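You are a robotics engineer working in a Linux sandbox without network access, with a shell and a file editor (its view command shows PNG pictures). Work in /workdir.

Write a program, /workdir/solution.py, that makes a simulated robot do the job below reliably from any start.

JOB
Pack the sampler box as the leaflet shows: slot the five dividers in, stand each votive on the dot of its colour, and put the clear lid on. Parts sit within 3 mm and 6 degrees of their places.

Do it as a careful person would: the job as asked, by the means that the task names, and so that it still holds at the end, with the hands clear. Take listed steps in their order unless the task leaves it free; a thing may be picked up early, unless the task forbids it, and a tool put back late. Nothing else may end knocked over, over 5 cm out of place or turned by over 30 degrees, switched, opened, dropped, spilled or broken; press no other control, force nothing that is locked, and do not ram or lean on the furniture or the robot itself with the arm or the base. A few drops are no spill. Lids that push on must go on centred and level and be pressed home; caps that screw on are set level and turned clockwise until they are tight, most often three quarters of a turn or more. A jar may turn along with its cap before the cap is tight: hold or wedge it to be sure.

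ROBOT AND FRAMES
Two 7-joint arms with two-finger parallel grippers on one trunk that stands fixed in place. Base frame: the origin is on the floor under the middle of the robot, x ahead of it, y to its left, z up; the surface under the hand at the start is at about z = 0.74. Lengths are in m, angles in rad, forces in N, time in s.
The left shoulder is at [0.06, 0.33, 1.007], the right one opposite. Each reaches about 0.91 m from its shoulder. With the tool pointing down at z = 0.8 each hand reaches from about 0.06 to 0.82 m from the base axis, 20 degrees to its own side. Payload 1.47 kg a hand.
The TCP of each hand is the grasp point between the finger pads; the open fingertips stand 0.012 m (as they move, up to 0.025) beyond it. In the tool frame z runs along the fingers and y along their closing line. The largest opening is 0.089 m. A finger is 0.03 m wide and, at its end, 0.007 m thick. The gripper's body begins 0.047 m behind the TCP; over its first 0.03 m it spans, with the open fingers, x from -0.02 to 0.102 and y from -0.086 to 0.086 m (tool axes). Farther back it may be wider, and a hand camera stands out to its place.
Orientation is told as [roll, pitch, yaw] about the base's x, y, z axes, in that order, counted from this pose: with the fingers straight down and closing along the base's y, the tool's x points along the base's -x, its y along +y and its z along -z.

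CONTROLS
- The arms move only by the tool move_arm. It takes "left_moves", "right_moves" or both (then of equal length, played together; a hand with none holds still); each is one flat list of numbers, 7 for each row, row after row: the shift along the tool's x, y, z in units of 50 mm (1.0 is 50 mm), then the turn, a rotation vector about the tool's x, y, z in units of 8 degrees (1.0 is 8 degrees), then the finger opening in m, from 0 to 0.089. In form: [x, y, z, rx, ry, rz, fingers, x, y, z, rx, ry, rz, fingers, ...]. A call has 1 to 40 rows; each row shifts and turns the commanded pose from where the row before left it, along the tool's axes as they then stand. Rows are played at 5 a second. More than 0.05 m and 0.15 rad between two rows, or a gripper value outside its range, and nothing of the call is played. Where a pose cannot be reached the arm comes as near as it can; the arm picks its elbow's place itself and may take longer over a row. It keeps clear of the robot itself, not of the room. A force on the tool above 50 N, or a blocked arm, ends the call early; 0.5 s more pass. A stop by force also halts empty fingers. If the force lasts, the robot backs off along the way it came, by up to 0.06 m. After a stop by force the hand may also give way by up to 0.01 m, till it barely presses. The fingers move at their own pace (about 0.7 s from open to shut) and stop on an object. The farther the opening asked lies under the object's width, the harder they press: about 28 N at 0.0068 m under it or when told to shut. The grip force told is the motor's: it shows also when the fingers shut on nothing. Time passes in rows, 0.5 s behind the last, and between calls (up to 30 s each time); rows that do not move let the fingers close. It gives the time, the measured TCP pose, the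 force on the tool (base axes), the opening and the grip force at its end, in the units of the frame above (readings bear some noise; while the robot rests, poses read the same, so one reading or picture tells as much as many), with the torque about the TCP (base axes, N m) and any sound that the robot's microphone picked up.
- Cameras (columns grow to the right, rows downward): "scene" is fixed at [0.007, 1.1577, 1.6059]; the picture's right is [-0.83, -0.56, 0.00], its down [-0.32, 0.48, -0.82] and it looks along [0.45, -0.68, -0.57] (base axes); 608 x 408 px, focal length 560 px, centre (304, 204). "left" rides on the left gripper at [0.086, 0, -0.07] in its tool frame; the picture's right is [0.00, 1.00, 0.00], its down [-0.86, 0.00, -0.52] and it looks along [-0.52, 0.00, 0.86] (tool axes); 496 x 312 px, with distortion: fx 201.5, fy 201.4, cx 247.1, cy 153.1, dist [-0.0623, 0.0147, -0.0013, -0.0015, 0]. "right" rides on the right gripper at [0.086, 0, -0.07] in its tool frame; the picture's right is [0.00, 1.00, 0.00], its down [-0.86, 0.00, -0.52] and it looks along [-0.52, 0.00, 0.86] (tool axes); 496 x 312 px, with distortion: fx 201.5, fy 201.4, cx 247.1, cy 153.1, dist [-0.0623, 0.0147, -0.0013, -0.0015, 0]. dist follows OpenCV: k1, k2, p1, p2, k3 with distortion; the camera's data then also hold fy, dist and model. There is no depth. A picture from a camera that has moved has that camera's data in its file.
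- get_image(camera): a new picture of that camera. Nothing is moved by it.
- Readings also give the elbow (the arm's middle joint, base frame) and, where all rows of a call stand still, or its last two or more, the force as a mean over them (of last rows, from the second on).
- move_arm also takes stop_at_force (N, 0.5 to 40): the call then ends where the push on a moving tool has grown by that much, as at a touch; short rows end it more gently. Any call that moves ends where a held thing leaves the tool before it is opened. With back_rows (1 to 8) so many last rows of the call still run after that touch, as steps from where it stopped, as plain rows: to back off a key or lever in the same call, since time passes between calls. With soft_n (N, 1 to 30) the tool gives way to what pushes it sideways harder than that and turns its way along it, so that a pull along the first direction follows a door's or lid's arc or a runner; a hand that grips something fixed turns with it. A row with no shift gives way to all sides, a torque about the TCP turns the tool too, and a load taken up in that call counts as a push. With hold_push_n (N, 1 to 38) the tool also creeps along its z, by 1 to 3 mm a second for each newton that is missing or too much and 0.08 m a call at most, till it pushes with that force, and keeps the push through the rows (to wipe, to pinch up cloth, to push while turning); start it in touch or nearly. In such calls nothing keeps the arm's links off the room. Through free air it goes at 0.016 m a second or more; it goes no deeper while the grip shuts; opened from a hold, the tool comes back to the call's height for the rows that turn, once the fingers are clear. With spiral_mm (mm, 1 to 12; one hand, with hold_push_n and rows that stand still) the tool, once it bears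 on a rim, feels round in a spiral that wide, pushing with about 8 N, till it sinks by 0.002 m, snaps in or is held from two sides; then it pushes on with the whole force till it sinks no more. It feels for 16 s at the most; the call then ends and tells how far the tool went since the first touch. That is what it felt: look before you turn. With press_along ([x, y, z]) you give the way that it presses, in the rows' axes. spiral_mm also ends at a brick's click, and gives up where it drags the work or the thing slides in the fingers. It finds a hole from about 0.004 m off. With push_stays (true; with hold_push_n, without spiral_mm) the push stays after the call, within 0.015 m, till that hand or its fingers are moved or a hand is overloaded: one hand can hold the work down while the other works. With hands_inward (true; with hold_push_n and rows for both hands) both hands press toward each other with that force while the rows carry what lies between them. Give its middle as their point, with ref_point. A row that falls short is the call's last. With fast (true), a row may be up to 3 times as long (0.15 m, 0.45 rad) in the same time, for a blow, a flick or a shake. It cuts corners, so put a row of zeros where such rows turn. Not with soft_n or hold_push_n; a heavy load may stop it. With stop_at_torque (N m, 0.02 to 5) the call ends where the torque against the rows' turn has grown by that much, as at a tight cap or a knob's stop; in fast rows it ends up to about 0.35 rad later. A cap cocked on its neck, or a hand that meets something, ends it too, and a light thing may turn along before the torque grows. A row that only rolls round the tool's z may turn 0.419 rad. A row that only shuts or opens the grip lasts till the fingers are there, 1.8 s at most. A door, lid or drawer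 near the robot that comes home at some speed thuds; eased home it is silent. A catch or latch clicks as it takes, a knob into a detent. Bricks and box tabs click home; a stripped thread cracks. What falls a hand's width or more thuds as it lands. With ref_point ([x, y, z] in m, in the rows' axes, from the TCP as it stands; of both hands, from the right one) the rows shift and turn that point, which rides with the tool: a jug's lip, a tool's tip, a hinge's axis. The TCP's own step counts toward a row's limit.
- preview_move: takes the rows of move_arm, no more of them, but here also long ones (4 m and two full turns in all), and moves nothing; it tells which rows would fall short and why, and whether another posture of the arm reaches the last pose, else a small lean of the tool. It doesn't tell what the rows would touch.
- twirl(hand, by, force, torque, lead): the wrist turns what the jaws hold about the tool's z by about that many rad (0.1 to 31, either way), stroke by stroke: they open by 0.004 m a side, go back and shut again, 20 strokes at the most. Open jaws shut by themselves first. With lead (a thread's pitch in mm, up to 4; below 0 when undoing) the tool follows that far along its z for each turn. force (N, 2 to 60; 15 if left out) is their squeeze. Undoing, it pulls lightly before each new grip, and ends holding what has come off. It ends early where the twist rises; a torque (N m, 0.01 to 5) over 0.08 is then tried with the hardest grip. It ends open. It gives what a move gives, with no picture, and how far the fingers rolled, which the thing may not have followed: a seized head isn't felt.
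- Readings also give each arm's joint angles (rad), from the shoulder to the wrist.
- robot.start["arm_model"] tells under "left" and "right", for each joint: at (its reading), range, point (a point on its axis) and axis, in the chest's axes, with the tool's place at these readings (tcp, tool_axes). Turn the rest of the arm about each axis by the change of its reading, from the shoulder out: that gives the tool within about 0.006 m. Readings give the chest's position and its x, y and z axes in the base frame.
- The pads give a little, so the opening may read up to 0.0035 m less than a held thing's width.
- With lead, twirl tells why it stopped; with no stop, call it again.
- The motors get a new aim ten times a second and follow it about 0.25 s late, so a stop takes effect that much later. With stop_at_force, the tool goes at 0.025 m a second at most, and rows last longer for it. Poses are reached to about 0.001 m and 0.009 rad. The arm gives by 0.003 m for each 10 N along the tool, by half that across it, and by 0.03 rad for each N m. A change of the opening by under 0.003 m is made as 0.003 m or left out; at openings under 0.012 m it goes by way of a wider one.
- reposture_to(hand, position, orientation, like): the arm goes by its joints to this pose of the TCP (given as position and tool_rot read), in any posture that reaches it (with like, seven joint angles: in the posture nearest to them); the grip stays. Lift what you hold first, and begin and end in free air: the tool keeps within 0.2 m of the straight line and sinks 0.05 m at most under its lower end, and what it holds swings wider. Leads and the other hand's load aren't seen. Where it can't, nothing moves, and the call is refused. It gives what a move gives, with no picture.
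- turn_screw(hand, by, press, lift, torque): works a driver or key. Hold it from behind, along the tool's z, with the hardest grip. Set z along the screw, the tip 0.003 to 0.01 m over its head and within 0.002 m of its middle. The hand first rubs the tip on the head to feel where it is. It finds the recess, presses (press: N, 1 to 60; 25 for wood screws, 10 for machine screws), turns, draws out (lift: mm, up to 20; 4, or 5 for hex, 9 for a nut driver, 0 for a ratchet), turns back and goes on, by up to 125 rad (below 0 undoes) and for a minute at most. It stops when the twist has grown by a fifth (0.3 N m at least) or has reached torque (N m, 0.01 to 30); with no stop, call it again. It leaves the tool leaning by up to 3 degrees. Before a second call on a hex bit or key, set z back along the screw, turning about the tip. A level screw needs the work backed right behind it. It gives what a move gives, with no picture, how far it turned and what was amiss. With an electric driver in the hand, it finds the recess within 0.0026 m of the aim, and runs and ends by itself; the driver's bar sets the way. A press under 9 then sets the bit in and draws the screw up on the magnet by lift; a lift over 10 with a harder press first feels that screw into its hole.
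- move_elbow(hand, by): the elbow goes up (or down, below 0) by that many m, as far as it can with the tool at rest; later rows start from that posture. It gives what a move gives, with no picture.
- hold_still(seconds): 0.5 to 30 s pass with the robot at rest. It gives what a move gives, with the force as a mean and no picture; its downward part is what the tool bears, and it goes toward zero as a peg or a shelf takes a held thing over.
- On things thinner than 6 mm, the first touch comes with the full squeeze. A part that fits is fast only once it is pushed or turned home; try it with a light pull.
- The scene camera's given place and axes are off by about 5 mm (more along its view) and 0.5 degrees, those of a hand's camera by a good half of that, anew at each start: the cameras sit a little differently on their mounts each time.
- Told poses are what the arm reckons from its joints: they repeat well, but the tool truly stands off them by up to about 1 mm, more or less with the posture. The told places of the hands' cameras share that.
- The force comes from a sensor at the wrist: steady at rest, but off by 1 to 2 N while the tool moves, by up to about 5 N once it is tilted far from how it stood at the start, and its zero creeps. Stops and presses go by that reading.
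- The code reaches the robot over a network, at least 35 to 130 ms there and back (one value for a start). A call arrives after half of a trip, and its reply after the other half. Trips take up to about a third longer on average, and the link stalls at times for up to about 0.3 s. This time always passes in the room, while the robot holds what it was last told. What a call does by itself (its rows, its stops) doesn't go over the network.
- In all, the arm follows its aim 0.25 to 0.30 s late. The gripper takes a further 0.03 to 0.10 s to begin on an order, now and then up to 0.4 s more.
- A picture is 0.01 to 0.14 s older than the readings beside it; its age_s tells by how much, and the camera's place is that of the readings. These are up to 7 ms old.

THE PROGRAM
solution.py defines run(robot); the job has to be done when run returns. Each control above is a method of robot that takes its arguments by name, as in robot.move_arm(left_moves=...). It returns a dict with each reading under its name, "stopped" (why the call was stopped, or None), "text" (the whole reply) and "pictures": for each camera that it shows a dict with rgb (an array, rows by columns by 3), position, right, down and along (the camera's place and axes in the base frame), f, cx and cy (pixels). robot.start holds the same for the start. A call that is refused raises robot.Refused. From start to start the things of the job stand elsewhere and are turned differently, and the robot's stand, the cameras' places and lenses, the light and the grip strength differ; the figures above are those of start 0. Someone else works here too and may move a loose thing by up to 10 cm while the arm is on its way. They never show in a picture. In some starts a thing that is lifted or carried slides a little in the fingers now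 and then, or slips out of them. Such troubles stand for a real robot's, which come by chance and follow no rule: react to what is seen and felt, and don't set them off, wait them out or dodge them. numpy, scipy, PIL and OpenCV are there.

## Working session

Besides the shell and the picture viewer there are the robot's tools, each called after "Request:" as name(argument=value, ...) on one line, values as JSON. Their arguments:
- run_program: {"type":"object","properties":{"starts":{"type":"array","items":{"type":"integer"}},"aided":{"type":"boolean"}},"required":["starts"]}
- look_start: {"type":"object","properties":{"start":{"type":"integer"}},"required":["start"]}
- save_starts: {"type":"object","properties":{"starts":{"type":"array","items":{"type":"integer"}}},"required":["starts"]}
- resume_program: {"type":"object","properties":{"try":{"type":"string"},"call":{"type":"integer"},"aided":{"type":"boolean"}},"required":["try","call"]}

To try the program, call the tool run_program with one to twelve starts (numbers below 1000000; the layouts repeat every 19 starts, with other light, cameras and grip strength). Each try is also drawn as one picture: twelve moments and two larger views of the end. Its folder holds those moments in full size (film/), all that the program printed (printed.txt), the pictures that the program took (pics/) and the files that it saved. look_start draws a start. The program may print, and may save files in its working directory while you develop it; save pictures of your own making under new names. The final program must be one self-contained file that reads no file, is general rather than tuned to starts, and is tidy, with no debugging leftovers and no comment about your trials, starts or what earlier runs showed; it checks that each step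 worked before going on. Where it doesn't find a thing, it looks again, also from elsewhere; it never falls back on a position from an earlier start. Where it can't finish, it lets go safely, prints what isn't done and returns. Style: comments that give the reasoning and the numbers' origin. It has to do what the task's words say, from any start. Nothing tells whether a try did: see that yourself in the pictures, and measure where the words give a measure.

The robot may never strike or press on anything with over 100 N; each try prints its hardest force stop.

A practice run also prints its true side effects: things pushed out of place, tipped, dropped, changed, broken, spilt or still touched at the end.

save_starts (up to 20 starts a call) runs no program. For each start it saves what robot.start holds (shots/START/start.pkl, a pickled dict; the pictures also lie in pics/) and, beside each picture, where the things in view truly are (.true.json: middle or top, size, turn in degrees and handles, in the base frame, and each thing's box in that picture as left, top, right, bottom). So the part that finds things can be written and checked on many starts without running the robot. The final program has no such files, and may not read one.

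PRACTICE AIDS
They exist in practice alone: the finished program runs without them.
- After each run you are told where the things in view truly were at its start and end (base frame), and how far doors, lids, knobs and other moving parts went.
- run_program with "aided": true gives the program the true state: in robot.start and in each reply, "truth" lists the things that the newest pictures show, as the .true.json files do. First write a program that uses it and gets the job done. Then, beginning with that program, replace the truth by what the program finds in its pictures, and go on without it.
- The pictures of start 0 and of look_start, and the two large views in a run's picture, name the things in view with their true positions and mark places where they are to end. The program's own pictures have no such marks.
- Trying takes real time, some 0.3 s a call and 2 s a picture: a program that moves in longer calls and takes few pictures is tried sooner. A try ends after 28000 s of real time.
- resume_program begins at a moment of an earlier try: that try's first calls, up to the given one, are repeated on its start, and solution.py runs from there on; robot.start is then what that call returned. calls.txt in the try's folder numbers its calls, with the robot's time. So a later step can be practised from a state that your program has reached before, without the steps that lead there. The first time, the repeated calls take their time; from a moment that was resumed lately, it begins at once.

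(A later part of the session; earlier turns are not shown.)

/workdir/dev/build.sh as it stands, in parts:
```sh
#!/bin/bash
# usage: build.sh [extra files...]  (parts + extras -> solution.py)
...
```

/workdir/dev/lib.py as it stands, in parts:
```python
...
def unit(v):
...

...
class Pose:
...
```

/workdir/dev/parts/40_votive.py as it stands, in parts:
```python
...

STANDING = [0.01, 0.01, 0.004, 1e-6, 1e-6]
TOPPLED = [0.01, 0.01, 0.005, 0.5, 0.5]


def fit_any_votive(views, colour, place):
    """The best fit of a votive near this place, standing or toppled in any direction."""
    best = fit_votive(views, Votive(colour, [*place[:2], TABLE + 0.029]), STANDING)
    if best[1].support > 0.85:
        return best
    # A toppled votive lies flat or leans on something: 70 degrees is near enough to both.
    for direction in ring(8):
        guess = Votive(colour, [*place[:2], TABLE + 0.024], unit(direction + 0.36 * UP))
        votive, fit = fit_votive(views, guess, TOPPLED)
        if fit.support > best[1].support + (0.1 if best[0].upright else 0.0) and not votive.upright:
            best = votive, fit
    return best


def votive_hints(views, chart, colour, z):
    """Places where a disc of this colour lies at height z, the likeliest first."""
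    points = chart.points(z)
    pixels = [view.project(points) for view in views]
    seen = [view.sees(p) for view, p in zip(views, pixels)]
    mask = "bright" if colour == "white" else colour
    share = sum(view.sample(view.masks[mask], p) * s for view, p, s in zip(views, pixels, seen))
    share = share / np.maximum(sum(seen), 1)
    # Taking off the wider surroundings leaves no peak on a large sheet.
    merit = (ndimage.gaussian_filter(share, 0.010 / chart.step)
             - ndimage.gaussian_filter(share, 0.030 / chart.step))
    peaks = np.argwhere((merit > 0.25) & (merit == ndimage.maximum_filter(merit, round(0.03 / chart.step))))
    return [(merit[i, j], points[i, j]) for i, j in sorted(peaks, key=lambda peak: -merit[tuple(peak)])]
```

```bash
cd /workdir/dev; python3 - <<'E'
p='/workdir/dev/parts/40_votive.py'; s=open(p).read()
i=s.index('STANDING = [')
s=s[:i]+'''STANDING = [0.01, 0.01, 0.004, 1e-6, 1e-6]
TOPPLED = [0.01, 0.01, 0.008, 0.5, 0.5]


def fit_any_votive(views, guess):
    """The best fit of a votive near this one, standing or toppled in any direction."""
    best, fit = fit_votive(views, guess, STANDING if guess.upright else TOPPLED)
    if fit.support > 0.8:
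        return best, fit
    # A toppled votive lies flat or leans on something: 70 degrees is near enough to both.
    tries = [fit_votive(views, Votive(guess.colour, guess.middle - 0.004 * UP, unit(direction + 0.36 * UP)),
                        TOPPLED) for direction in ring(8)]
    votive = max(tries, key=lambda pair: pair[1].support)[0]
    # Its taper tells a votive's top from its foot.
    tries = [fit_votive(views, Votive(guess.colour, votive.middle, sign * votive.axis), TOPPLED, 0.004)
             for sign in (1, -1)]
    return max(tries + [(best, fit)], key=lambda pair: pair[1].support + 0.1 * (pair[0] is best))


def votive_hints(views, chart):
    """Standing votives where patches of their size and colour are, the likeliest first."""
    hints = []
    # Whether it stands or lies, a votive fills a disc 29 mm above the table. Of a white
    # one only the lit top may stand out, 25 mm higher.
    for z, colours in ((0.029, COLOURS), (0.054, ["white"])):
        points = chart.points(TABLE + z)
        pixels = [view.project(points) for view in views]
        seen = [view.sees(p) for view, p in zip(views, pixels)]
        for colour in colours:
            mask = "bright" if colour == "white" else colour
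            share = sum(view.sample(view.masks[mask], p) * s for view, p, s in zip(views, pixels, seen))
            share = share / np.maximum(sum(seen), 1)
            # Taking off the wider surroundings leaves no peak on a large sheet.
            merit = (ndimage.gaussian_filter(share, 0.010 / chart.step)
                     - ndimage.gaussian_filter(share, 0.030 / chart.step))
            peaks = (merit > 0.25) & (merit == ndimage.maximum_filter(merit, round(0.03 / chart.step)))
            hints += [(merit[i, j], Votive(colour, [*chart.xy[i, j], TABLE + 0.029])) for i, j in np.argwhere(peaks)]
    return [votive for _, votive in sorted(hints, key=lambda hint: -hint[0])]
'''
open(p,'w').write(s)
E
./build.sh; cat > t2.py <<'E'
from t1 import *
for n in map(int,sys.argv[1:]):
    views,box=leftviews(n); tr=truthv(n); t=time.time(); views=views[:3]; foot=find_leaflet(views)
    hints=votive_hints(views,Chart([0.25,-0.1],[0.98,0.72],0.003))
    hints=[h for h in hints if not np.all(np.abs(box.inverse()@h.middle)[:2]<BASE_HALF) and not((foot.inverse()@h.middle)[0]>0.01 and abs((foot.inverse()@h.middle)[1])<0.21)]
    found=[];out=[];bad=[]
    for h in hints:
        if any(np.linalg.norm((h.middle-o.middle)[:2])<0.028 for o in found): continue
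        vs=[in_front(v,h,found+[o for o in hints if o.colour!='white']) for v in views if v.sees(v.project(h.middle[None]))[0]]
        if not vs: continue
        v,f=fit_any_votive(vs,h)
        k=min(tr,key=lambda t:np.linalg.norm(np.array(t['centre'])-v.middle)); e=(v.middle-k['centre'])*1e3
        if f.support>0.65: found.append(v)
        s='%s%d(%d,%d,%d)t%.0f s%.2f n%d e%s'%(h.colour[0],len(vs),*v.middle*1e3,np.degrees(np.arccos(v.axis[2])),f.support,f.count,np.round(e).astype(int).tolist() if np.linalg.norm(e)<20 else '-')
        if f.support<0.8 or not v.upright or 4<np.linalg.norm(e)<20: bad.append(s)
    print(n,len(hints),''.join(sorted(v.colour[0] for v in found)),'%.0fs'%(time.time()-t),bad,flush=True)
E
export OMP_NUM_THREADS=1 OPENBLAS_NUM_THREADS=1; python3 t2.py 0 1 2 3 4 5 6 7 8 9 > /tmp/o1 & python3 t2.py 10 11 12 13 14 15 16 17 18 > /tmp/o2; wait; cat /tmp/o1 /tmp/o2
```

```text
0 69 bbggpprrwwy 39s ['p3(508,285,772)t0 s0.69 n91 e[-1, -1, -1]', 'w3(575,352,772)t0 s0.72 n95 e[-1, -1, -1]', 'y2(554,564,764)t0 s0.80 n70 e-', 'w1(819,468,750)t59 s0.64 n28 e-', 'w1(805,447,766)t0 s0.84 n37 e[-1, -4, 2]', 'w2(701,231,777)t108 s0.35 n26 e-', 'w1(963,451,761)t79 s0.57 n24 e-', 'w2(696,229,775)t0 s0.24 n21 e-', 'w1(876,7,763)t118 s0.41 n18 e-', 'w1(946,710,760)t130 s0.48 n16 e-', 'w1(896,-23,763)t90 s0.32 n14 e-', 'w1(365,662,769)t0 s0.25 n7 e-', 'w1(934,433,764)t66 s0.50 n22 e-', 'w2(539,458,777)t0 s0.25 n15 e-', 'y3(642,284,775)t0 s0.52 n60 e[-1, -1, 2]', 'w1(798,43,769)t0 s0.35 n11 e-', 'w1(721,715,768)t0 s0.14 n6 e-', 'w1(367,111,763)t34 s0.58 n14 e-', 'w1(789,231,765)t86 s0.59 n23 e-', 'w1(350,-45,769)t0 s0.11 n5 e-', 'w1(464,510,761)t78 s0.41 n18 e-', 'w2(557,439,774)t98 s0.41 n15 e-', 'w1(482,507,766)t98 s0.32 n14 e-', 'w1(941,-107,769)t0 s0.05 n2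 e-', 'w1(242,589,765)t70 s0.38 n16 e-', 'w1(802,387,745)t97 s0.57 n25 e-', 'w1(242,589,765)t70 s0.38 n16 e-', 'w1(798,381,754)t82 s0.52 n23 e-', 'w1(252,65,770)t92 s0.33 n11 e-', 'w1(252,65,770)t92 s0.33 n11 e-', 'w1(379,130,764)t124 s0.49 n19 e-', 'w1(457,136,770)t58 s0.61 n27 e-', 'w1(477,156,767)t0 s0.18 n8 e-', 'w2(695,174,779)t70 s0.33 n29 e-', 'w3(588,256,776)t72 s0.33 n40 e-', 'w2(701,3,764)t85 s0.44 n38 e-', 'w2(702,35,777)t0 s0.30 n26 e-', 'w1(787,70,768)t0 s0.34 n13 e-', 'w1(341,692,760)t116 s0.37 n11 e-', 'w1(310,91,766)t106 s0.50 n12 e-', 'w1(331,124,765)t0 s0.32 n14 e-', 'w1(304,-62,763)t73 s0.21 n6 e-', 'w3(778,341,770)t56 s0.38 n35 e-', 'w1(457,548,774)t81 s0.29 n11 e-', 'w2(492,695,745)t135 s0.32 n28 e-', 'w2(418,447,758)t54 s0.29 n23 e-', 'w1(423,132,774)t119 s0.53 n16 e-', 'w3(591,234,750)t76 s0.56 n61 e-', 'w2(437,430,774)t84 s0.31 n23 e-', 'w1(955,-100,769)t0 s0.00 n0 e-', 'w1(437,577,768)t0 s0.13 n4 e-', 'w2(471,9,769)t125 s0.34 n29 e-', 'w3(239,271,759)t0 s0.21 n24 e-', 'w3(504,226,747)t79 s0.55 n57 e-', 'w2(657,724,769)t0 s0.20 n13 e-', 'w1(324,522,770)t0 s0.08 n3 e-', 'w1(409,636,766)t0 s0.12 n5 e-', 'w1(354,506,768)t0 s0.16 n6 e-', 'w2(304,150,765)t0 s0.24 n17 e-', 'w3(520,234,750)t92 s0.56 n65 e-', 'w2(482,705,765)t0 s0.22 n19 e-']
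1 62 bggrrw 28s ['w2(577,204,772)t0 s0.65 n57 e[1, 2, 0]', 'r3(782,294,758)t88 s0.90 n99 e-', 'w2(561,190,762)t136 s0.55 n48 e-', 'b2(644,204,770)t0 s0.55 n48 e[2, 2, -3]', 'p2(517,142,796)t132 s0.65 n57 e-', 'y2(577,136,778)t0 s0.31 n27 e-', 'w1(302,719,768)t0 s0.29 n10 e-', 'b3(644,272,771)t0 s0.70 n81 e[2, 3, -1]', 'w1(470,144,770)t0 s0.31 n10 e-', 'w1(476,152,764)t121 s0.38 n9 e-', 'w1(470,126,768)t0 s0.15 n3 e-', 'w1(343,687,763)t66 s0.42 n15 e-', 'w1(940,712,759)t75 s0.46 n16 e-', 'w1(414,629,774)t128 s0.55 n21 e-', 'w1(250,635,776)t107 s0.56 n23 e-', 'w2(649,653,760)t45 s0.46 n33 e-', 'w1(375,666,762)t53 s0.45 n18 e-', 'w1(250,92,763)t142 s0.41 n18 e-', 'w2(651,659,741)t134 s0.30 n26 e-', 'w1(262,52,772)t36 s0.50 n17 e-', 'w1(935,211,762)t114 s0.45 n20 e-', 'w1(935,215,783)t58 s0.50 n22 e-', 'w1(404,44,768)t56 s0.33 n13 e-', 'w1(240,640,766)t46 s0.48 n21 e-', 'w1(796,241,762)t117 s0.42 n15 e-', 'w2(798,249,777)t68 s0.53 n34 e-', 'w1(308,596,769)t108 s0.59 n16 e-', 'w1(969,720,770)t56 s0.30 n13 e-', 'w2(725,659,765)t72 s0.52 n41 e-', 'w2(729,690,732)t67 s0.57 n47 e-', 'w2(552,557,769)t69 s0.32 n28 e-', 'w2(726,667,770)t64 s0.44 n31 e-', 'w2(552,547,760)t0 s0.26 n23 e-', 'w2(531,516,789)t117 s0.27 n23 e-', 'w1(322,554,760)t137 s0.49 n18 e-', 'w1(866,231,771)t0 s0.30 n13 e-', 'w1(293,85,770)t0 s0.09 n4 e-', 'w1(836,159,747)t70 s0.57 n25 e-', 'w2(480,563,754)t137 s0.34 n28 e-', 'w1(910,213,734)t140 s0.64 n28 e-', 'w1(290,601,763)t67 s0.61 n19 e-', 'w1(356,549,766)t120 s0.34 n11 e-', 'w1(372,725,766)t0 s0.39 n17 e-', 'w1(313,-18,769)t0 s0.00 n0 e-', 'w1(293,-105,770)t0 s0.11 n5 e-', 'w3(555,342,753)t80 s0.22 n29 e-', 'w2(595,664,783)t92 s0.32 n28 e-', 'w3(528,337,775)t118 s0.17 n23 e-', 'w1(282,564,770)t140 s0.38 n16 e-', 'w2(563,507,756)t138 s0.33 n29 e-', 'w2(776,553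,761)t52 s0.27 n16 e-', 'w1(724,708,755)t70 s0.55 n24 e-', 'w2(239,536,763)t126 s0.33 n22 e-', 'w2(596,637,786)t109 s0.39 n34 e-', 'w2(764,574,744)t105 s0.27 n20 e-', 'w2(741,573,735)t49 s0.37 n32 e-', 'w1(282,-40,769)t0 s0.05 n1 e-']
2 69 bbggrrwwwwwwwwyy 32s ['w2(626,202,771)t0 s0.78 n69 e[-1, 0, -1]', 'y2(626,135,771)t0 s0.74 n62 e[0, -1, -2]', 'b2(693,203,771)t0 s0.67 n59 e[0, 0, -1]', 'p2(552,130,764)t76 s0.57 n39 e[-7, -5, -9]', 'w1(392,654,762)t116 s0.72 n26 e-', 'y1(817,201,772)t84 s0.86 n38 e[-1, 3, 4]', 'w1(435,614,783)t131 s0.70 n23 e-', 'w2(744,634,779)t59 s0.29 n17 e-', 'w2(745,676,743)t72 s0.51 n34 e-', 'w2(595,95,765)t86 s0.61 n36 e-', 'w2(594,109,789)t85 s0.66 n27 e-', 'w1(724,-58,771)t76 s0.62 n16 e-', 'w1(724,-103,770)t80 s0.46 n12 e-', 'w1(306,112,774)t41 s0.41 n17 e-', 'w2(762,564,753)t55 s0.26 n18 e-', 'w1(724,-103,770)t80 s0.46 n12 e-', 'w2(515,112,752)t54 s0.30 n14 e-', 'w1(971,677,767)t68 s0.25 n11 e-', 'w2(718,-28,777)t88 s0.31 n16 e-', 'w2(718,113,793)t93 s0.37 n32 e-', 'w2(651,105,781)t86 s0.44 n24 e-', 'w2(650,62,731)t129 s0.65 n47 e-', 'w1(823,253,793)t49 s0.53 n16 e-', 'w1(845,244,774)t117 s0.52 n23 e-', 'w1(975,718,764)t90 s0.36 n16 e-', 'w2(719,77,751)t55 s0.51 n44 e-', 'w2(523,111,776)t48 s0.45 n27 e-', 'w2(773,535,789)t118 s0.24 n14 e-', 'w1(249,608,767)t0 s0.54 n15 e-', 'w1(283,89,762)t104 s0.43 n15 e-', 'w1(330,-59,776)t144 s0.34 n15 e-', 'w2(552,531,777)t138 s0.25 n22 e-', 'w1(956,244,782)t72 s0.43 n19 e-', 'w1(931,227,767)t0 s0.32 n14 e-', 'w2(527,569,761)t0 s0.26 n23 e-', 'w2(626,702,750)t110 s0.42 n37 e-', 'w2(494,575,737)t115 s0.38 n33 e-', 'w1(958,214,761)t97 s0.80 n35 e-', 'w3(639,328,749)t91 s0.35 n45 e-', 'w3(637,328,756)t97 s0.32 n41 e-', 'w1(360,516,761)t98 s0.28 n10 e-', 'w1(331,531,766)t67 s0.48 n14 e-', 'w2(674,697,781)t121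 s0.25 n18 e-', 'w1(302,-79,764)t126 s0.32 n13 e-', 'w1(277,584,767)t84 s0.36 n10 e-', 'w1(885,165,759)t74 s0.69 n22 e-', 'w1(298,532,774)t56 s0.45 n20 e-', 'w2(636,655,766)t0 s0.38 n33 e-', 'w1(890,195,768)t0 s0.26 n10 e-', 'w2(425,26,756)t68 s0.21 n13 e-', 'w1(400,17,769)t0 s0.00 n0 e-', 'w2(306,486,767)t0 s0.17 n15 e-', 'w1(912,164,761)t45 s0.60 n15 e-', 'w1(442,559,752)t104 s0.41 n12 e-', 'w2(234,169,721)t88 s0.27 n24 e-', 'w2(446,4,771)t52 s0.26 n23 e-', 'w2(458,42,780)t70 s0.28 n24 e-', 'w2(718,558,746)t42 s0.26 n23 e-', 'w2(701,555,760)t108 s0.28 n25 e-', 'w2(391,708,769)t104 s0.61 n34 e-']
3 53 bggprwwwwwwwy 29s ['p2(495,73,775)t129 s0.69 n61 e[-15, -12, 2]', 'w1(929,726,767)t46 s0.48 n12 e-', 'w1(381,641,762)t63 s0.84 n27 e-', 'w1(246,50,771)t58 s0.41 n14 e-', 'w2(701,631,738)t70 s0.38 n33 e-', 'w1(402,631,753)t79 s0.67 n18 e-', 'w2(548,530,755)t59 s0.32 n28 e-', 'w2(695,633,747)t50 s0.51 n44 e-', 'w2(973,281,767)t0 s0.12 n6 e-', 'w1(255,586,764)t66 s0.68 n19 e-', 'w1(468,136,769)t0 s0.04 n1 e-', 'w1(451,106,773)t111 s0.28 n7 e-', 'w2(465,88,769)t0 s0.17 n4 e-', 'w1(788,199,773)t72 s0.55 n23 e-', 'w2(428,45,772)t0 s0.22 n8 e-', 'w1(787,201,774)t0 s0.50 n22 e-', 'w1(966,720,770)t67 s0.25 n11 e-', 'w2(548,532,729)t92 s0.34 n30 e-', 'w1(410,5,775)t74 s0.29 n10 e-', 'w1(292,86,769)t0 s0.00 n0 e-', 'w1(246,60,763)t38 s0.36 n16 e-', 'w2(539,73,766)t78 s0.35 n26 e-', 'w2(412,35,753)t48 s0.39 n15 e-', 'w2(568,85,770)t0 s0.22 n17 e-', 'w2(603,89,782)t91 s0.38 n33 e-', 'w1(280,-100,769)t0 s0.00 n0 e-', 'w2(567,79,762)t130 s0.56 n38 e-', 'w3(662,280,756)t75 s0.33 n43 e-', 'w1(730,687,753)t60 s0.70 n31 e-', 'w2(631,728,761)t44 s0.27 n19 e-', 'w1(298,-81,769)t0 s0.00 n0 e-', 'w2(594,591,780)t91 s0.26 n23 e-', 'w1(307,553,761)t106 s0.70 n19 e-', 'w2(573,640,760)t60 s0.31 n27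 e-', 'w2(216,511,744)t112 s0.29 n25 e-', 'w3(190,304,728)t83 s0.24 n30 e-', 'w3(662,280,756)t75 s0.33 n43 e-', 'w2(372,724,763)t0 s0.41 n28 e-', 'w3(282,306,769)t0 s0.08 n10 e-', 'w2(256,511,757)t99 s0.33 n25 e-', 'w2(207,473,730)t33 s0.33 n28 e-', 'w2(428,-83,782)t98 s0.30 n26 e-']
4 60 bbggpprrwwwyy 20s ['y2(693,236,772)t0 s0.74 n65 e[0, 0, -1]', 'w3(779,350,773)t0 s0.79 n67 e[0, 1, 1]', 'y2(676,512,764)t0 s0.67 n59 e-', 'w1(735,696,767)t0 s0.27 n9 e-', 'w1(977,666,767)t0 s0.30 n13 e-', 'w1(413,621,777)t47 s0.43 n15 e-', 'w2(713,188,779)t79 s0.33 n28 e-', 'w2(626,186,750)t75 s0.50 n44 e-', 'w2(609,163,712)t115 s0.71 n60 e-', 'w2(547,434,753)t52 s0.40 n31 e-', 'w2(708,164,763)t104 s0.25 n22 e-', 'w1(373,647,762)t110 s0.46 n13 e-', 'w1(297,99,766)t41 s0.40 n17 e-', 'w1(253,607,767)t75 s0.54 n15 e-', 'w2(576,196,775)t99 s0.46 n31 e-', 'w1(866,-37,763)t41 s0.55 n16 e-', 'w2(549,174,738)t116 s0.64 n39 e-', 'w1(409,20,759)t59 s0.43 n16 e-', 'w1(838,195,768)t0 s0.30 n13 e-', 'w1(828,206,759)t107 s0.52 n22 e-', 'w1(971,722,768)t51 s0.36 n16 e-', 'w2(577,-52,759)t122 s0.40 n35 e-', 'w1(284,79,763)t83 s0.41 n14 e-', 'w2(559,405,767)t0 s0.34 n18 e-', 'w1(376,510,768)t0 s0.26 n9 e-', 'w1(398,483,773)t132 s0.45 n20 e-', 'w1(837,130,776)t74 s0.57 n25 e-', 'w1(720,-46,764)t79 s0.31 n9 e-', 'w1(459,545,764)t68 s0.34 n14 e-', 'w1(326,-49,769)t0 s0.18 n8 e-', 'w2(504,-60,770)t0 s0.23 n20 e-', 'w1(252,602,767)t102 s0.33 n9 e-', 'w2(429,657,753)t72 s0.37 n28 e-', 'w1(424,150,769)t0 s0.13 n5 e-', 'w1(414,134,764)t118 s0.28 n10 e-', 'w2(433,614,772)t0 s0.13 n9 e-', 'w1(287,-72,770)t0 s0.22 n4 e-', 'w2(452,186,768)t0 s0.23 n17 e-', 'w1(297,561,770)t48 s0.47 n17 e-', 'w1(956,-105,762)t78 s0.34 n15 e-', 'w2(324,170,768)t0 s0.24 n18 e-', 'w1(445,565,761)t107 s0.31 n10 e-', 'w2(255,148,737)t88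 s0.34 n25 e-', 'w2(714,-14,770)t0 s0.14 n10 e-', 'w1(967,-109,759)t131 s0.36 n16 e-', 'w1(393,137,767)t0 s0.23 n9 e-', 'w2(324,465,766)t0 s0.24 n21 e-', 'w1(382,123,765)t110 s0.23 n8 e-', 'w3(511,270,776)t0 s0.22 n26 e-']
5 66 bbggpprrwwwyy 21s ['w3(626,353,772)t0 s0.73 n85 e[1, 0, -1]', 'p2(817,275,767)t70 s0.84 n74 e[0, 0, 0]', 'b2(693,419,772)t0 s0.78 n69 e[1, 0, 0]', 'w1(425,108,765)t59 s0.48 n15 e-', 'w1(837,56,768)t0 s0.32 n14 e-', 'w1(459,127,763)t60 s0.23 n10 e-', 'w3(506,247,740)t101 s0.41 n39 e-', 'w1(309,95,775)t140 s0.44 n16 e-', 'w1(863,8,743)t69 s0.69 n29 e-', 'w3(520,390,785)t125 s0.34 n34 e-', 'w2(670,-14,746)t93 s0.42 n37 e-', 'w1(360,673,775)t101 s0.32 n11 e-', 'w2(672,228,757)t120 s0.36 n32 e-', 'w1(334,-46,777)t34 s0.36 n15 e-', 'w1(723,684,762)t94 s0.28 n12 e-', 'w3(516,245,726)t83 s0.48 n40 e-', 'w1(977,701,760)t130 s0.30 n13 e-', 'w1(917,413,786)t54 s0.45 n19 e-', 'w2(672,26,767)t0 s0.19 n17 e-', 'w2(657,222,741)t66 s0.40 n35 e-', 'w1(252,610,767)t0 s0.33 n11 e-', 'w1(289,77,766)t107 s0.37 n11 e-', 'w2(461,558,756)t60 s0.22 n15 e-', 'w3(511,399,757)t130 s0.31 n29 e-', 'w2(725,663,770)t37 s0.22 n15 e-', 'w1(831,376,775)t70 s0.41 n18 e-', 'w1(297,-63,761)t100 s0.32 n12 e-', 'w2(495,-65,755)t91 s0.36 n32 e-', 'w1(835,235,769)t0 s0.34 n11 e-', 'w1(840,384,777)t77 s0.52 n23 e-', 'w1(951,437,769)t54 s0.59 n26 e-', 'w1(288,132,765)t84 s0.30 n13 e-', 'w1(333,689,761)t66 s0.42 n13 e-', 'w1(306,552,767)t0 s0.25 n11 e-', 'w1(840,366,763)t56 s0.41 n18 e-', 'w2(534,476,769)t0 s0.17 n11 e-', 'w1(839,186,773)t0 s0.34 n15 e-', 'w1(336,547,768)t93 s0.23 n7 e-', 'w1(974,445,771)t62 s0.50 n22 e-', 'w1(852,176,752)t107 s0.61 n27 e-', 'w1(431,582,759)t85 s0.37 n10 e-', 'w1(901,-6,779)t68 s0.57 n25 e-', 'w1(264,602,771)t0 s0.29 n9 e-', 'w2(469,697,755)t119 s0.20 n18 e-',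 'w1(968,-75,763)t111 s0.41 n18 e-', 'w1(422,621,770)t0 s0.03 n1 e-', 'w2(544,664,766)t0 s0.08 n7 e-', 'w1(361,98,769)t0 s0.00 n0 e-', 'w2(593,461,774)t0 s0.20 n13 e-', 'w3(243,383,726)t88 s0.27 n32 e-', 'w2(560,449,780)t0 s0.19 n10 e-', 'w2(286,477,764)t91 s0.28 n25 e-', 'w2(527,697,769)t0 s0.19 n17 e-', 'w2(582,468,772)t0 s0.23 n16 e-', 'w1(382,119,769)t0 s0.00 n0 e-']
6 56 bbggpprrwwwwy 26s ['r3(625,371,772)t0 s0.79 n85 e[0, 1, 0]', 'p3(559,236,771)t0 s0.68 n78 e[0, 1, -1]', 'y2(693,237,770)t0 s0.66 n58 e[1, 1, -3]', 'w1(736,-47,768)t76 s0.74 n20 e-', 'w2(726,-21,765)t0 s0.31 n19 e-', 'w1(313,111,769)t0 s0.20 n9 e-', 'w2(619,190,759)t119 s0.62 n35 e-', 'w2(634,184,750)t62 s0.63 n44 e-', 'w2(569,421,775)t103 s0.44 n32 e-', 'w1(290,97,766)t51 s0.41 n15 e-', 'w2(568,423,758)t0 s0.34 n27 e-', 'w1(374,659,766)t72 s0.63 n17 e-', 'w1(972,725,765)t56 s0.29 n12 e-', 'w2(414,633,760)t50 s0.44 n27 e-', 'y3(625,236,768)t0 s0.44 n44 e-', 'w2(835,300,759)t104 s0.40 n35 e-', 'w2(812,308,777)t82 s0.51 n36 e-', 'w2(645,619,771)t0 s0.25 n22 e-', 'w2(651,622,785)t49 s0.42 n30 e-', 'w1(856,188,734)t110 s0.61 n20 e-', 'w1(826,206,766)t108 s0.70 n21 e-', 'w1(890,-34,767)t136 s0.33 n11 e-', 'w1(739,706,771)t79 s0.34 n11 e-', 'w1(893,-54,767)t55 s0.55 n16 e-', 'w1(250,592,769)t0 s0.59 n17 e-', 'w2(682,698,770)t0 s0.24 n16 e-', 'w1(257,578,767)t81 s0.58 n15 e-', 'w1(841,16,757)t133 s0.57 n25 e-', 'w1(336,509,770)t89 s0.36 n16 e-', 'w1(302,530,766)t0 s0.41 n18 e-', 'w2(735,178,744)t111 s0.54 n42 e-', 'w1(825,34,757)t118 s0.51 n20 e-', 'w2(734,184,755)t0 s0.35 n29 e-', 'w2(303,481,765)t0 s0.30 n26 e-', 'w1(716,739,765)t115 s0.55 n24 e-', 'w2(521,622,767)t0 s0.31 n27 e-', 'w2(521,641,766)t103 s0.51 n45 e-', 'w1(955,-98,768)t84 s0.50 n22 e-', 'w3(336,401,774)t0 s0.17 n21 e-', 'w1(300,-75,764)t126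 s0.43 n13 e-', 'w3(283,410,756)t69 s0.27 n30 e-', 'w1(776,410,767)t0 s0.32 n14 e-', 'w1(955,-103,769)t75 s0.43 n19 e-', 'w1(676,726,764)t80 s0.48 n21 e-', 'w1(324,-44,768)t0 s0.32 n8 e-', 'w2(733,59,769)t0 s0.27 n24 e-']
7 64 bbggprrwwwwwyy 28s ['p3(559,233,772)t0 s0.63 n72 e[0, -2, -1]', 'y2(625,232,771)t0 s0.72 n63 e-', 'y2(693,233,771)t0 s0.72 n63 e[0, -3, -1]', 'b3(693,368,771)t0 s0.75 n85 e[0, -2, -1]', 'p1(819,228,765)t49 s0.82 n36 e[2, -3, -3]', 'w1(320,716,759)t98 s0.41 n13 e-', 'w1(728,-48,765)t75 s0.74 n20 e-', 'w1(346,698,768)t80 s0.60 n18 e-', 'w2(716,-18,773)t0 s0.26 n16 e-', 'w1(748,734,763)t94 s0.70 n21 e-', 'w1(294,105,763)t39 s0.50 n21 e-', 'w1(394,661,771)t85 s0.43 n15 e-', 'w2(554,415,764)t69 s0.42 n30 e-', 'w1(849,-16,784)t120 s0.63 n17 e-', 'w1(827,195,764)t106 s0.64 n18 e-', 'w1(469,528,773)t70 s0.29 n12 e-', 'w1(419,633,761)t137 s0.50 n16 e-', 'w2(497,-109,769)t0 s0.25 n22 e-', 'w1(280,80,760)t57 s0.61 n17 e-', 'w1(846,174,753)t105 s0.67 n22 e-', 'w2(680,693,776)t140 s0.29 n18 e-', 'w2(656,183,752)t106 s0.33 n21 e-', 'w1(736,717,774)t56 s0.48 n21 e-', 'w1(447,549,768)t0 s0.18 n6 e-', 'w1(244,615,772)t103 s0.46 n13 e-', 'w2(659,189,791)t78 s0.38 n28 e-', 'w1(356,128,757)t127 s0.50 n22 e-', 'w1(335,112,758)t82 s0.61 n19 e-', 'w1(324,-45,769)t0 s0.17 n7 e-', 'w2(629,720,781)t50 s0.25 n16 e-', 'w2(565,405,767)t74 s0.43 n25 e-', 'w2(829,290,767)t95 s0.43 n31 e-', 'w1(845,123,750)t83 s0.48 n20 e-', 'w1(975,719,764)t52 s0.28 n12 e-', 'w1(833,134,786)t117 s0.54 n22 e-', 'w2(819,293,761)t78 s0.43 n26 e-', 'w3(510,334,755)t87 s0.30 n27 e-', 'w1(956,-98,766)t104 s0.27 n12 e-', 'w1(255,602,770)t0 s0.26 n8 e-', 'w1(295,-79,764)t94 s0.39 n15 e-', 'w1(378,509,767)t0 s0.08 n3 e-', 'w2(445,86,788)t52 s0.49 n25 e-', 'w2(501,642,768)t0 s0.23 n20 e-', 'w1(466,81,765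)t43 s0.27 n12 e-', 'w2(509,624,761)t0 s0.18 n16 e-', 'w1(395,500,768)t0 s0.15 n6 e-', 'w1(953,-99,778)t50 s0.39 n17 e-', 'w3(328,423,770)t0 s0.18 n21 e-', 'w1(298,553,768)t140 s0.40 n14 e-', 'w2(293,429,768)t0 s0.19 n17 e-', 'w3(507,267,762)t0 s0.24 n27 e-', 'w2(501,431,747)t81 s0.27 n21 e-', 'w3(509,323,755)t94 s0.31 n30 e-', 'w2(729,37,749)t80 s0.31 n27 e-', 'w2(730,18,764)t0 s0.26 n19 e-']
< truncated 2383 characters > e-', 'r1(927,12,761)t28 s0.50 n4 e-', 'y1(940,19,761)t93 s0.11 n3 e-', 'w1(864,94,768)t75 s0.52 n23 e-', 'w1(724,703,768)t79 s0.55 n24 e-']
9 56 bggprrwwwwy 22s ['y3(697,347,765)t0 s0.71 n94 e[0, -1, 0]', 'w2(574,201,770)t0 s0.73 n64 e[-2, -1, -2]', 'r3(574,269,769)t0 s0.75 n99 e[-2, 0, -3]', 'b2(642,201,769)t0 s0.64 n56 e[-2, -1, -4]', 'p2(709,133,768)t0 s0.94 n73 e[-1, -3, -5]', 'p2(495,125,768)t40 s0.63 n49 e[-15, -10, -4]', 'b3(642,269,771)t0 s0.66 n77 e[-2, 0, -2]', 'w1(316,722,768)t0 s0.39 n17 e-', 'w1(721,-43,768)t100 s0.44 n15 e-', 'w1(933,726,761)t117 s0.33 n8 e-', 'w2(690,623,781)t46 s0.38 n27 e-', 'w1(256,603,758)t60 s0.50 n13 e-', 'w1(348,686,767)t65 s0.67 n24 e-', 'w2(460,93,766)t56 s0.44 n11 e-', 'w2(490,114,775)t94 s0.24 n17 e-', 'w1(707,-90,770)t113 s0.43 n18 e-', 'w2(581,91,760)t77 s0.55 n48 e-', 'w1(393,648,763)t61 s0.71 n15 e-', 'w1(412,627,766)t0 s0.59 n17 e-', 'w2(701,92,773)t97 s0.28 n12 e-', 'w2(688,665,751)t98 s0.56 n49 e-', 'w2(599,122,774)t0 s0.18 n16 e-', 'w2(729,688,727)t69 s0.53 n43 e-', 'w2(701,67,764)t92 s0.31 n19 e-', 'w1(322,-42,768)t120 s0.25 n7 e-', 'w1(928,-46,760)t90 s0.36 n16 e-', 'w1(253,64,770)t75 s0.42 n14 e-', 'w2(571,532,774)t0 s0.24 n21 e-', 'w1(325,544,769)t80 s0.38 n11 e-', 'w2(553,563,751)t70 s0.36 n32 e-', 'w1(301,576,768)t86 s0.55 n12 e-', 'w1(301,105,769)t0 s0.20 n9 e-', 'w2(472,550,750)t125 s0.30 n21 e-',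 'w1(915,-98,766)t100 s0.52 n14 e-', 'w1(962,716,772)t83 s0.39 n17 e-', 'w2(447,587,736)t87 s0.36 n27 e-', 'w1(296,-74,770)t0 s0.17 n7 e-', 'w1(254,607,766)t71 s0.67 n18 e-', 'w1(250,-102,767)t117 s0.31 n5 e-', 'w2(770,532,788)t131 s0.27 n16 e-', 'w2(578,684,762)t64 s0.34 n29 e-', 'w2(598,625,787)t96 s0.33 n29 e-', 'w2(757,536,786)t127 s0.26 n18 e-', 'w2(784,74,761)t99 s0.64 n42 e-', 'w3(597,328,748)t88 s0.41 n52 e-', 'w3(600,327,749)t93 s0.44 n56 e-', 'w1(879,-40,760)t58 s0.65 n20 e-', 'w2(456,2,774)t0 s0.23 n20 e-', 'w1(726,699,768)t74 s0.57 n25 e-', 'w2(431,-38,762)t0 s0.19 n17 e-', 'w2(440,-73,780)t56 s0.35 n31 e-', 'w2(262,519,779)t0 s0.22 n16 e-']
10 60 bbggprrwwwwwyy 23s ['w2(576,152,772)t0 s0.78 n69 e[1, 0, 0]', 'p2(701,66,772)t0 s0.69 n61 e[0, -1, -1]', 'p2(499,76,777)t130 s0.61 n53 e[-9, -10, 4]', 'g2(509,152,773)t0 s0.65 n47 e[0, -1, 1]', 'w1(939,716,765)t111 s0.22 n6 e-', 'w1(463,103,769)t0 s0.05 n1 e-', 'w2(480,108,768)t0 s0.32 n11 e-', 'w2(686,625,738)t133 s0.44 n39 e-', 'w1(414,639,774)t130 s0.58 n22 e-', 'w1(975,-67,769)t0 s0.50 n22 e-', 'w1(253,589,761)t109 s0.64 n23 e-', 'w2(550,529,756)t0 s0.27 n24 e-', 'w1(252,54,764)t142 s0.40 n14 e-', 'w2(693,631,748)t129 s0.60 n52 e-', 'w1(924,-104,770)t0 s0.22 n7 e-', 'w1(423,617,770)t0 s0.59 n17 e-', 'w1(975,-104,769)t0 s0.34 n15 e-', 'w1(785,193,770)t69 s0.52 n23 e-', 'w1(300,549,764)t60 s0.68 n23 e-', 'w1(253,589,758)t99 s0.70 n14 e-', 'w2(731,638,728)t71 s0.57 n50 e-', 'w2(546,537,754)t0 s0.35 n31 e-', 'w1(291,95,762)t129 s0.17 n7 e-', 'w1(969,719,769)t56 s0.26 n11 e-', 'w2(667,44,765)t105 s0.33 n5 e-', 'w2(433,24,764)t95 s0.33 n14 e-', 'w2(663,28,772)t79 s0.39 n13 e-', 'w1(357,675,765)t111 s0.74 n25 e-', 'w1(378,707,767)t0 s0.54 n19 e-', 'w1(400,-5,767)t82 s0.31 n11 e-', 'w2(708,-23,768)t0 s0.09 n4 e-', 'w2(604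,594,783)t101 s0.40 n35 e-', 'w2(579,639,764)t110 s0.35 n30 e-', 'w1(713,-50,767)t0 s0.11 n4 e-', 'w2(607,74,770)t0 s0.10 n5 e-', 'w2(288,495,769)t0 s0.23 n20 e-', 'w1(304,-75,769)t0 s0.00 n0 e-', 'w2(555,63,787)t90 s0.48 n40 e-', 'w1(346,-44,767)t0 s0.11 n5 e-', 'w2(585,41,761)t88 s0.42 n30 e-', 'w1(376,663,757)t119 s0.69 n24 e-', 'w1(743,680,764)t51 s0.54 n15 e-', 'w2(681,-55,768)t0 s0.15 n10 e-', 'w1(679,-93,769)t99 s0.34 n15 e-', 'w1(715,-81,764)t0 s0.07 n3 e-', 'w1(715,-81,764)t0 s0.07 n3 e-', 'w2(511,28,766)t0 s0.38 n23 e-', 'w3(302,306,777)t0 s0.08 n10 e-', 'w2(553,64,789)t79 s0.50 n44 e-', 'w2(222,521,742)t75 s0.39 n28 e-', 'w2(647,673,801)t116 s0.34 n27 e-', 'w3(265,304,768)t0 s0.12 n16 e-']
11 89 bbggprrwwwwwwwyy 27s ['w1(798,351,786)t138 s0.82 n36 e-', 'w2(574,201,772)t0 s0.73 n64 e[-2, -1, 0]', 'b2(642,201,772)t0 s0.73 n64 e[-2, -1, -1]', 'p2(493,123,773)t51 s0.55 n47 e-', 'w1(383,651,760)t118 s0.77 n20 e-', 'w1(246,70,769)t85 s0.39 n14 e-', 'w1(409,626,769)t0 s0.64 n16 e-', 'w1(304,-48,769)t0 s0.00 n0 e-', 'w1(934,696,761)t47 s0.37 n10 e-', 'w2(513,83,744)t77 s0.68 n23 e-', 'w2(526,530,769)t0 s0.16 n14 e-', 'w2(666,665,752)t108 s0.43 n38 e-', 'w2(683,93,766)t80 s0.43 n23 e-', 'w1(376,723,766)t0 s0.43 n19 e-', 'w1(885,-55,774)t0 s0.59 n26 e-', 'w2(674,617,771)t0 s0.12 n11 e-', 'w2(536,111,762)t0 s0.39 n19 e-', 'w2(687,82,760)t58 s0.32 n18 e-', 'w2(713,638,775)t126 s0.33 n29 e-', 'w3(584,326,745)t89 s0.39 n50 e-', 'w1(940,199,753)t89 s0.45 n19 e-', 'w2(505,564,750)t92 s0.34 n30 e-', 'w3(580,324,735)t95 s0.39 n50 e-', 'w1(946,202,772)t0 s0.39 n17 e-', 'w1(873,-15,761)t79 s0.53 n19 e-', 'w2(602,86,747)t132 s0.43 n29 e-', 'w2(732,677,739)t93 s0.44 n35 e-', 'w2(621,120,772)t0 s0.16 n14 e-', 'w2(730,672,757)t53 s0.44 n31 e-', 'w1(965,175,770)t51 s0.43 n19 e-', 'w1(964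,336,762)t50 s0.27 n12 e-', 'w2(546,566,768)t0 s0.22 n19 e-', 'w1(292,569,769)t0 s0.23 n10 e-', 'w2(484,116,767)t95 s0.25 n19 e-', 'w1(240,617,756)t126 s0.70 n26 e-', 'w1(793,245,779)t122 s0.50 n22 e-', 'w1(470,147,768)t0 s0.14 n4 e-', 'w1(798,241,770)t0 s0.43 n19 e-', 'w2(458,86,752)t90 s0.26 n10 e-', 'w1(969,716,766)t80 s0.34 n15 e-', 'w1(912,-104,762)t58 s0.65 n26 e-', 'w1(470,148,770)t0 s0.20 n5 e-', 'w1(289,104,767)t0 s0.09 n4 e-', 'w1(855,230,783)t66 s0.50 n22 e-', 'w1(886,220,769)t0 s0.27 n12 e-', 'w1(260,58,766)t0 s0.31 n8 e-', 'w1(823,56,780)t105 s0.52 n23 e-', 'w1(976,-74,768)t111 s0.69 n22 e-', 'w1(697,-65,765)t116 s0.26 n11 e-', 'w2(698,-40,770)t0 s0.12 n8 e-', 'w1(846,20,762)t56 s0.43 n19 e-', 'w1(803,62,757)t82 s0.45 n20 e-', 'w1(802,65,761)t69 s0.59 n26 e-', 'w1(666,-117,765)t32 s0.64 n28 e-', 'w2(672,-64,782)t88 s0.31 n19 e-', 'w1(286,-63,770)t119 s0.13 n4 e-', 'w1(820,169,767)t114 s0.50 n22 e-', 'w1(948,-47,782)t41 s0.75 n21 e-', 'w1(246,541,769)t0 s0.32 n14 e-', 'w2(595,659,786)t91 s0.34 n30 e-', 'w1(714,-113,768)t146 s0.46 n17 e-', 'w1(829,166,775)t79 s0.45 n20 e-', 'p1(958,164,769)t0 s0.00 n0 e-', 'w1(888,62,752)t94 s0.59 n26 e-', 'w2(745,557,746)t132 s0.38 n33 e-', 'w3(613,356,770)t0 s0.22 n23 e-', 'w1(979,146,769)t0 s0.50 n9 e-', 'w2(736,570,742)t91 s0.32 n28 e-', 'w1(358,714,773)t0 s0.49 n18 e-', 'p1(931,116,769)t0 s0.00 n0 e-', 'w1(859,101,777)t109 s0.43 n19 e-', 'w2(470,-85,771)t95 s0.17 n15 e-', 'g1(940,32,757)t76 s0.11 n5 e-', 'w2(562,518,746)t57 s0.28 n25 e-', 'r1(924,7,762)t77 s0.43 n9 e-', 'w1(825,112,767)t65 s0.59 n26 e-', 'w3(532,327,758)t98 s0.33 n43 e-', 'w2(461,-45,768)t0 s0.11 n10 e-']
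12 68 bbggpprrwwwwwy 28s ['w2(627,156,776)t0 s0.74 n65 e[1, 3, 4]', 'w3(765,333,770)t0 s0.61 n65 e[-3, -2, 5]', 'r2(627,221,776)t0 s0.82 n72 e[1, 1, 4]', 'w3(765,333,770)t0 s0.61 n65 e[-3, -2, 5]', 'y2(729,76,776)t0 s0.72 n62 e[-2, 4, 3]', 'p2(877,265,762)t0 s0.77 n54 e[0, -3, -3]', 'y2(626,90,775)t0 s0.38 n27 e-', 'b2(692,155,776)t0 s0.71 n60 e[-1, 3, 3]', 'p2(556,78,780)t47 s0.67 n48 e[-3, -7, 8]', 'b2(692,221,776)t0 s0.80 n70 e[0, 1, 3]', 'w1(311,113,773)t41 s0.40 n17 e-', 'w1(403,636,761)t61 s0.77 n27 e-', 'w1(982,136,770)t0 s0.45 n20 e-', 'w2(508,520,741)t86 s0.32 n28 e-', 'w1(722,-109,777)t117 s0.50 n16 e-', 'w2(435,612,766)t80 s0.59 n34 e-', 'w1(295,81,768)t81 s0.37 n10 e-', 'w2(529,520,742)t62 s0.31 n27 e-', 'w1(688,714,762)t159 s0.64 n28 e-', 'w2(523,109,770)t0 s0.09 n4 e-', 'w2(663,63,768)t0 s0.22 n17 e-', 'w2(733,587,773)t88 s0.37 n30 e-', 'w2(768,624,740)t102 s0.42 n24 e-', 'w2(525,90,765)t124 s0.24 n7 e-', 'w2(585,42,750)t76 s0.69 n24 e-', 'w1(729,-97,765)t67 s0.48 n14 e-', 'w2(721,627,748)t49 s0.51 n44 e-', 'w2(596,68,768)t43 s0.60 n32 e-', 'w1(322,-44,777)t84 s0.29 n7 e-', 'w2(662,57,778)t125 s0.61 n44 e-', 'w1(284,-63,759)t78 s0.23 n6 e-', 'w2(685,70,795)t80 s0.76 n47 e-', 'w1(248,599,767)t100 s0.51 n21 e-', 'w1(762,604,775)t51 s0.62 n21 e-', 'w1(808,203,773)t65 s0.55 n23 e-', 'w1(689,717,759)t125 s0.52 n23 e-', 'w1(823,192,775)t98 s0.48 n21 e-', 'w1(736,-52,766)t111 s0.64 n16 e-', 'w1(813,57,768)t99 s0.70 n28 e-', 'w1(894,169,783)t72 s0.48 n21 e-', 'w1(939,147,756)t138 s0.50 n22 e-', 'w1(271,575,757)t77 s0.65 n24 e-', 'w1(986,130,755)t52 s0.43 n19 e-', 'w2(634,632,765)t0 s0.25 n22 e-', 'w1(972,714,760)t111 s0.32 n14 e-', 'w1(311,550,762)t95 s0.59 n17 e-', 'w2(288,432,764)t0 s0.16 n14 e-', 'w1(360,726,763)t77 s0.59 n26 e-', 'w2(737,11,767)t0 s0.25 n7 e-',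 'w1(388,5,769)t0 s0.00 n0 e-', 'w2(313,450,761)t34 s0.19 n16 e-', 'w2(465,-2,769)t0 s0.18 n16 e-', 'p1(979,50,769)t0 s0.00 n0 e-', 'w2(483,15,773)t123 s0.24 n20 e-', 'w1(868,102,757)t69 s0.55 n24 e-', 'w3(716,282,757)t72 s0.42 n55 e-', 'w1(883,94,769)t115 s0.50 n22 e-', 'w2(724,44,761)t150 s0.62 n5 e-', 'w2(393,696,767)t0 s0.46 n27 e-', 'w2(634,718,763)t69 s0.36 n28 e-', 'w2(635,603,763)t0 s0.27 n24 e-', 'w3(715,289,775)t0 s0.25 n33 e-', 'w2(477,-59,767)t0 s0.19 n17 e-', 'w1(325,510,771)t0 s0.30 n13 e-']
13 69 bbggprrwwww 32s ['p3(508,236,771)t0 s0.62 n75 e[-1, 1, -2]', 'w2(645,478,743)t135 s0.55 n48 e-', 'b3(642,304,771)t0 s0.75 n75 e[0, 1, -2]', 'w1(938,677,768)t0 s0.11 n3 e-', 'w1(981,709,768)t0 s0.23 n10 e-', 'w1(923,-93,761)t70 s0.39 n15 e-', 'w1(383,128,767)t80 s0.64 n16 e-', 'w1(380,697,764)t129 s0.66 n27 e-', 'w2(526,198,774)t116 s0.44 n34 e-', 'w2(497,187,741)t132 s0.45 n26 e-', 'w2(577,416,759)t83 s0.53 n33 e-', 'w2(517,424,765)t76 s0.34 n24 e-', 'w1(881,-46,768)t69 s0.57 n16 e-', 'w1(385,141,769)t0 s0.28 n9 e-', 'w1(892,-65,762)t111 s0.64 n18 e-', 'w1(489,515,761)t54 s0.27 n12 e-', 'w1(399,654,768)t99 s0.46 n12 e-', 'w1(723,732,771)t62 s0.57 n25 e-', 'w2(646,189,768)t0 s0.09 n6 e-', 'w2(508,432,778)t112 s0.37 n32 e-', 'w1(470,538,769)t0 s0.25 n10 e-', 'w1(936,-101,766)t69 s0.34 n15 e-', 'w1(460,553,768)t0 s0.17 n6 e-', 'w2(619,-43,759)t81 s0.43 n38 e-', 'w2(633,165,747)t104 s0.35 n26 e-', 'w1(722,702,771)t136 s0.36 n16 e-', 'w1(247,603,764)t142 s0.39 n13 e-', 'w1(247,603,764)t142 s0.39 n13 e-', 'w2(580,408,769)t67 s0.48 n28 e-', 'w2(629,-8,771)t0 s0.32 n28 e-', 'w1(247,92,767)t101 s0.53 n19 e-', 'w2(407,450,768)t0 s0.16 n14 e-', 'w2(577,166,742)t103 s0.43 n38 e-', 'w2(651,702,770)t0 s0.18 n13 e-', 'w1(419,646,762)t80 s0.38 n11 e-', 'y2(642,236,769)t0 s0.61 n54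 e[-1, 1, -4]', 'w2(420,446,770)t0 s0.10 n9 e-', 'w2(439,654,744)t45 s0.31 n27 e-', 'w1(322,-39,766)t0 s0.14 n4 e-', 'w1(332,147,765)t79 s0.36 n16 e-', 'w1(855,-11,758)t61 s0.59 n16 e-', 'w1(298,113,766)t126 s0.29 n9 e-', 'w2(493,640,774)t0 s0.20 n18 e-', 'w2(503,620,770)t0 s0.08 n7 e-', 'w1(799,182,751)t90 s0.50 n22 e-', 'w1(368,-25,766)t68 s0.39 n17 e-', 'w1(344,721,765)t114 s0.70 n14 e-', 'w1(799,182,750)t91 s0.50 n22 e-', 'w1(270,92,769)t0 s0.40 n12 e-', 'w1(843,22,763)t61 s0.50 n17 e-', 'w2(639,728,765)t126 s0.37 n25 e-', 'w1(375,511,768)t0 s0.03 n1 e-', 'w2(464,-62,775)t0 s0.23 n20 e-', 'w2(404,480,768)t0 s0.06 n5 e-', 'w3(419,288,771)t0 s0.15 n19 e-', 'w2(783,281,772)t0 s0.37 n30 e-', 'y3(575,237,770)t0 s0.31 n35 e-', 'w3(434,290,772)t0 s0.18 n20 e-', 'w1(280,-78,769)t0 s0.00 n0 e-', 'w3(684,281,766)t0 s0.13 n17 e-']
14 54 bggprwwwww 27s ['w1(746,601,762)t52 s0.39 n17 e-', 'w1(757,602,775)t97 s0.45 n14 e-', 'y2(901,274,777)t0 s0.43 n32 e[-3, -1, 13]', 'p2(604,83,772)t105 s0.68 n42 e[-4, -2, -1]', 'y2(673,83,785)t0 s0.40 n35 e-', 'w1(405,645,763)t82 s0.62 n21 e-', 'w1(498,478,784)t89 s0.41 n18 e-', 'w1(479,507,764)t96 s0.52 n23 e-', 'w1(307,94,769)t0 s0.48 n14 e-', 'w1(281,63,762)t54 s0.58 n14 e-', 'w2(572,94,756)t97 s0.33 n14 e-', 'w1(426,627,765)t0 s0.45 n20 e-', 'w2(559,76,766)t0 s0.26 n15 e-', 'w1(334,-49,769)t0 s0.27 n7 e-', 'w1(363,-9,769)t0 s0.19 n5 e-', 'w1(244,596,758)t101 s0.67 n22 e-', 'w1(357,667,766)t105 s0.67 n18 e-', 'w1(333,697,768)t0 s0.50 n2 e-', 'w1(733,713,765)t66 s0.87 n13 e-', 'w2(684,661,734)t116 s0.45 n40 e-', 'w1(848,207,784)t118 s0.55 n24 e-', 'w1(886,192,766)t0 s0.39 n17 e-', 'w1(339,141,763)t120 s0.30 n13 e-', 'w2(367,489,769)t0 s0.23 n15 e-', 'w2(385,185,772)t0 s0.12 n9 e-', 'w1(362,506,771)t0 s0.24 n8 e-', 'w2(686,693,787)t94 s0.61 n23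 e-', 'w2(379,187,778)t0 s0.23 n17 e-', 'w2(326,476,771)t85 s0.32 n24 e-', 'w2(687,593,787)t90 s0.38 n33 e-', 'w1(350,138,771)t0 s0.16 n7 e-', 'w1(321,506,765)t117 s0.45 n20 e-', 'w2(494,-103,776)t48 s0.35 n31 e-', 'w2(503,-56,769)t0 s0.16 n14 e-', 'w2(288,152,727)t118 s0.38 n29 e-', 'w1(266,539,769)t120 s0.59 n26 e-', 'w2(494,613,782)t68 s0.51 n45 e-', 'w2(684,737,728)t82 s0.43 n27 e-', 'w1(294,557,760)t123 s0.61 n20 e-', 'w1(333,519,768)t69 s0.59 n19 e-', 'w2(439,-104,769)t0 s0.07 n6 e-', 'w3(694,279,756)t103 s0.47 n62 e-', 'w3(697,287,771)t51 s0.31 n41 e-', 'w2(468,647,763)t111 s0.51 n45 e-', 'y2(709,718,768)t0 s0.16 n10 e-']
15 59 bbgpprrwwwy 27s ['p1(759,58,780)t115 s0.68 n30 e[-1, 1, 8]', 'p2(554,24,780)t53 s0.78 n49 e[-5, -11, 8]', 'g2(556,97,783)t137 s0.64 n56 e[-3, -6, 10]', 'w2(771,589,740)t126 s0.62 n38 e-', 'w1(974,709,762)t130 s0.23 n10 e-', 'w2(763,575,763)t0 s0.38 n26 e-', 'w1(303,119,771)t36 s0.30 n13 e-', 'w2(730,33,772)t0 s0.18 n8 e-', 'w2(591,19,762)t0 s0.34 n25 e-', 'w2(585,-20,742)t51 s0.44 n32 e-', 'w2(641,22,766)t0 s0.23 n18 e-', 'w2(648,6,768)t63 s0.41 n36 e-', 'w1(285,82,766)t123 s0.38 n12 e-', 'w1(819,152,766)t0 s0.30 n13 e-', 'w1(723,719,763)t112 s0.55 n24 e-', 'w1(841,129,768)t0 s0.34 n15 e-', 'w1(430,605,767)t47 s0.59 n17 e-', 'w1(431,613,781)t56 s0.50 n18 e-', 'w1(284,565,752)t104 s0.52 n23 e-', 'w1(357,716,763)t69 s0.59 n26 e-', 'w1(994,61,749)t113 s0.36 n16 e-', 'w1(325,541,758)t69 s0.51 n20 e-', 'w1(364,678,770)t68 s0.65 n26 e-', 'w2(635,582,765)t0 s0.27 n24 e-', 'w1(387,661,765)t0 s0.45 n20 e-', 'w1(252,627,764)t116 s0.77 n23 e-', 'w2(655,227,741)t110 s0.42 n32 e-', 'w2(512,83,769)t0 s0.12 n9 e-', 'w2(523,64,773)t0 s0.19 n9 e-', 'w1(743,711,768)t0 s0.38 n12 e-', 'w1(301,560,762)t65 s0.59 n26 e-', 'w2(527,59,771)t0 s0.31 n11 e-', 'w1(930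,89,767)t0 s0.30 n13 e-', 'w2(712,685,766)t0 s0.23 n16 e-', 'w2(504,7,754)t41 s0.60 n25 e-', 'w1(950,69,765)t0 s0.48 n21 e-', 'w2(635,569,767)t0 s0.30 n26 e-', 'w1(334,-24,769)t0 s0.00 n0 e-', 'w1(295,-54,769)t0 s0.00 n0 e-', 'w2(676,689,774)t0 s0.37 n27 e-', 'w3(665,234,759)t67 s0.43 n40 e-', 'w3(327,341,770)t0 s0.07 n9 e-', 'w1(397,26,769)t0 s0.00 n0 e-', 'w3(240,335,726)t97 s0.27 n36 e-', 'w1(409,38,769)t0 s0.00 n0 e-', 'w2(638,661,775)t54 s0.31 n27 e-', 'y2(631,731,772)t139 s0.26 n18 e-', 'w1(329,-87,771)t0 s0.15 n6 e-', 'w2(475,5,761)t126 s0.32 n28 e-']Traceback (most recent call last):
  File "/workdir/dev/t2.py", line 5, in <module>
    hints=[h for h in hints if not np.all(np.abs(box.inverse()@h.middle)[:2]<BASE_HALF) and not((foot.inverse()@h.middle)[0]>0.01 and abs((foot.inverse()@h.middle)[1])<0.21)]
                                                                                                 ^^^^^^^^^^^^
AttributeError: 'NoneType' object has no attribute 'inverse'
```

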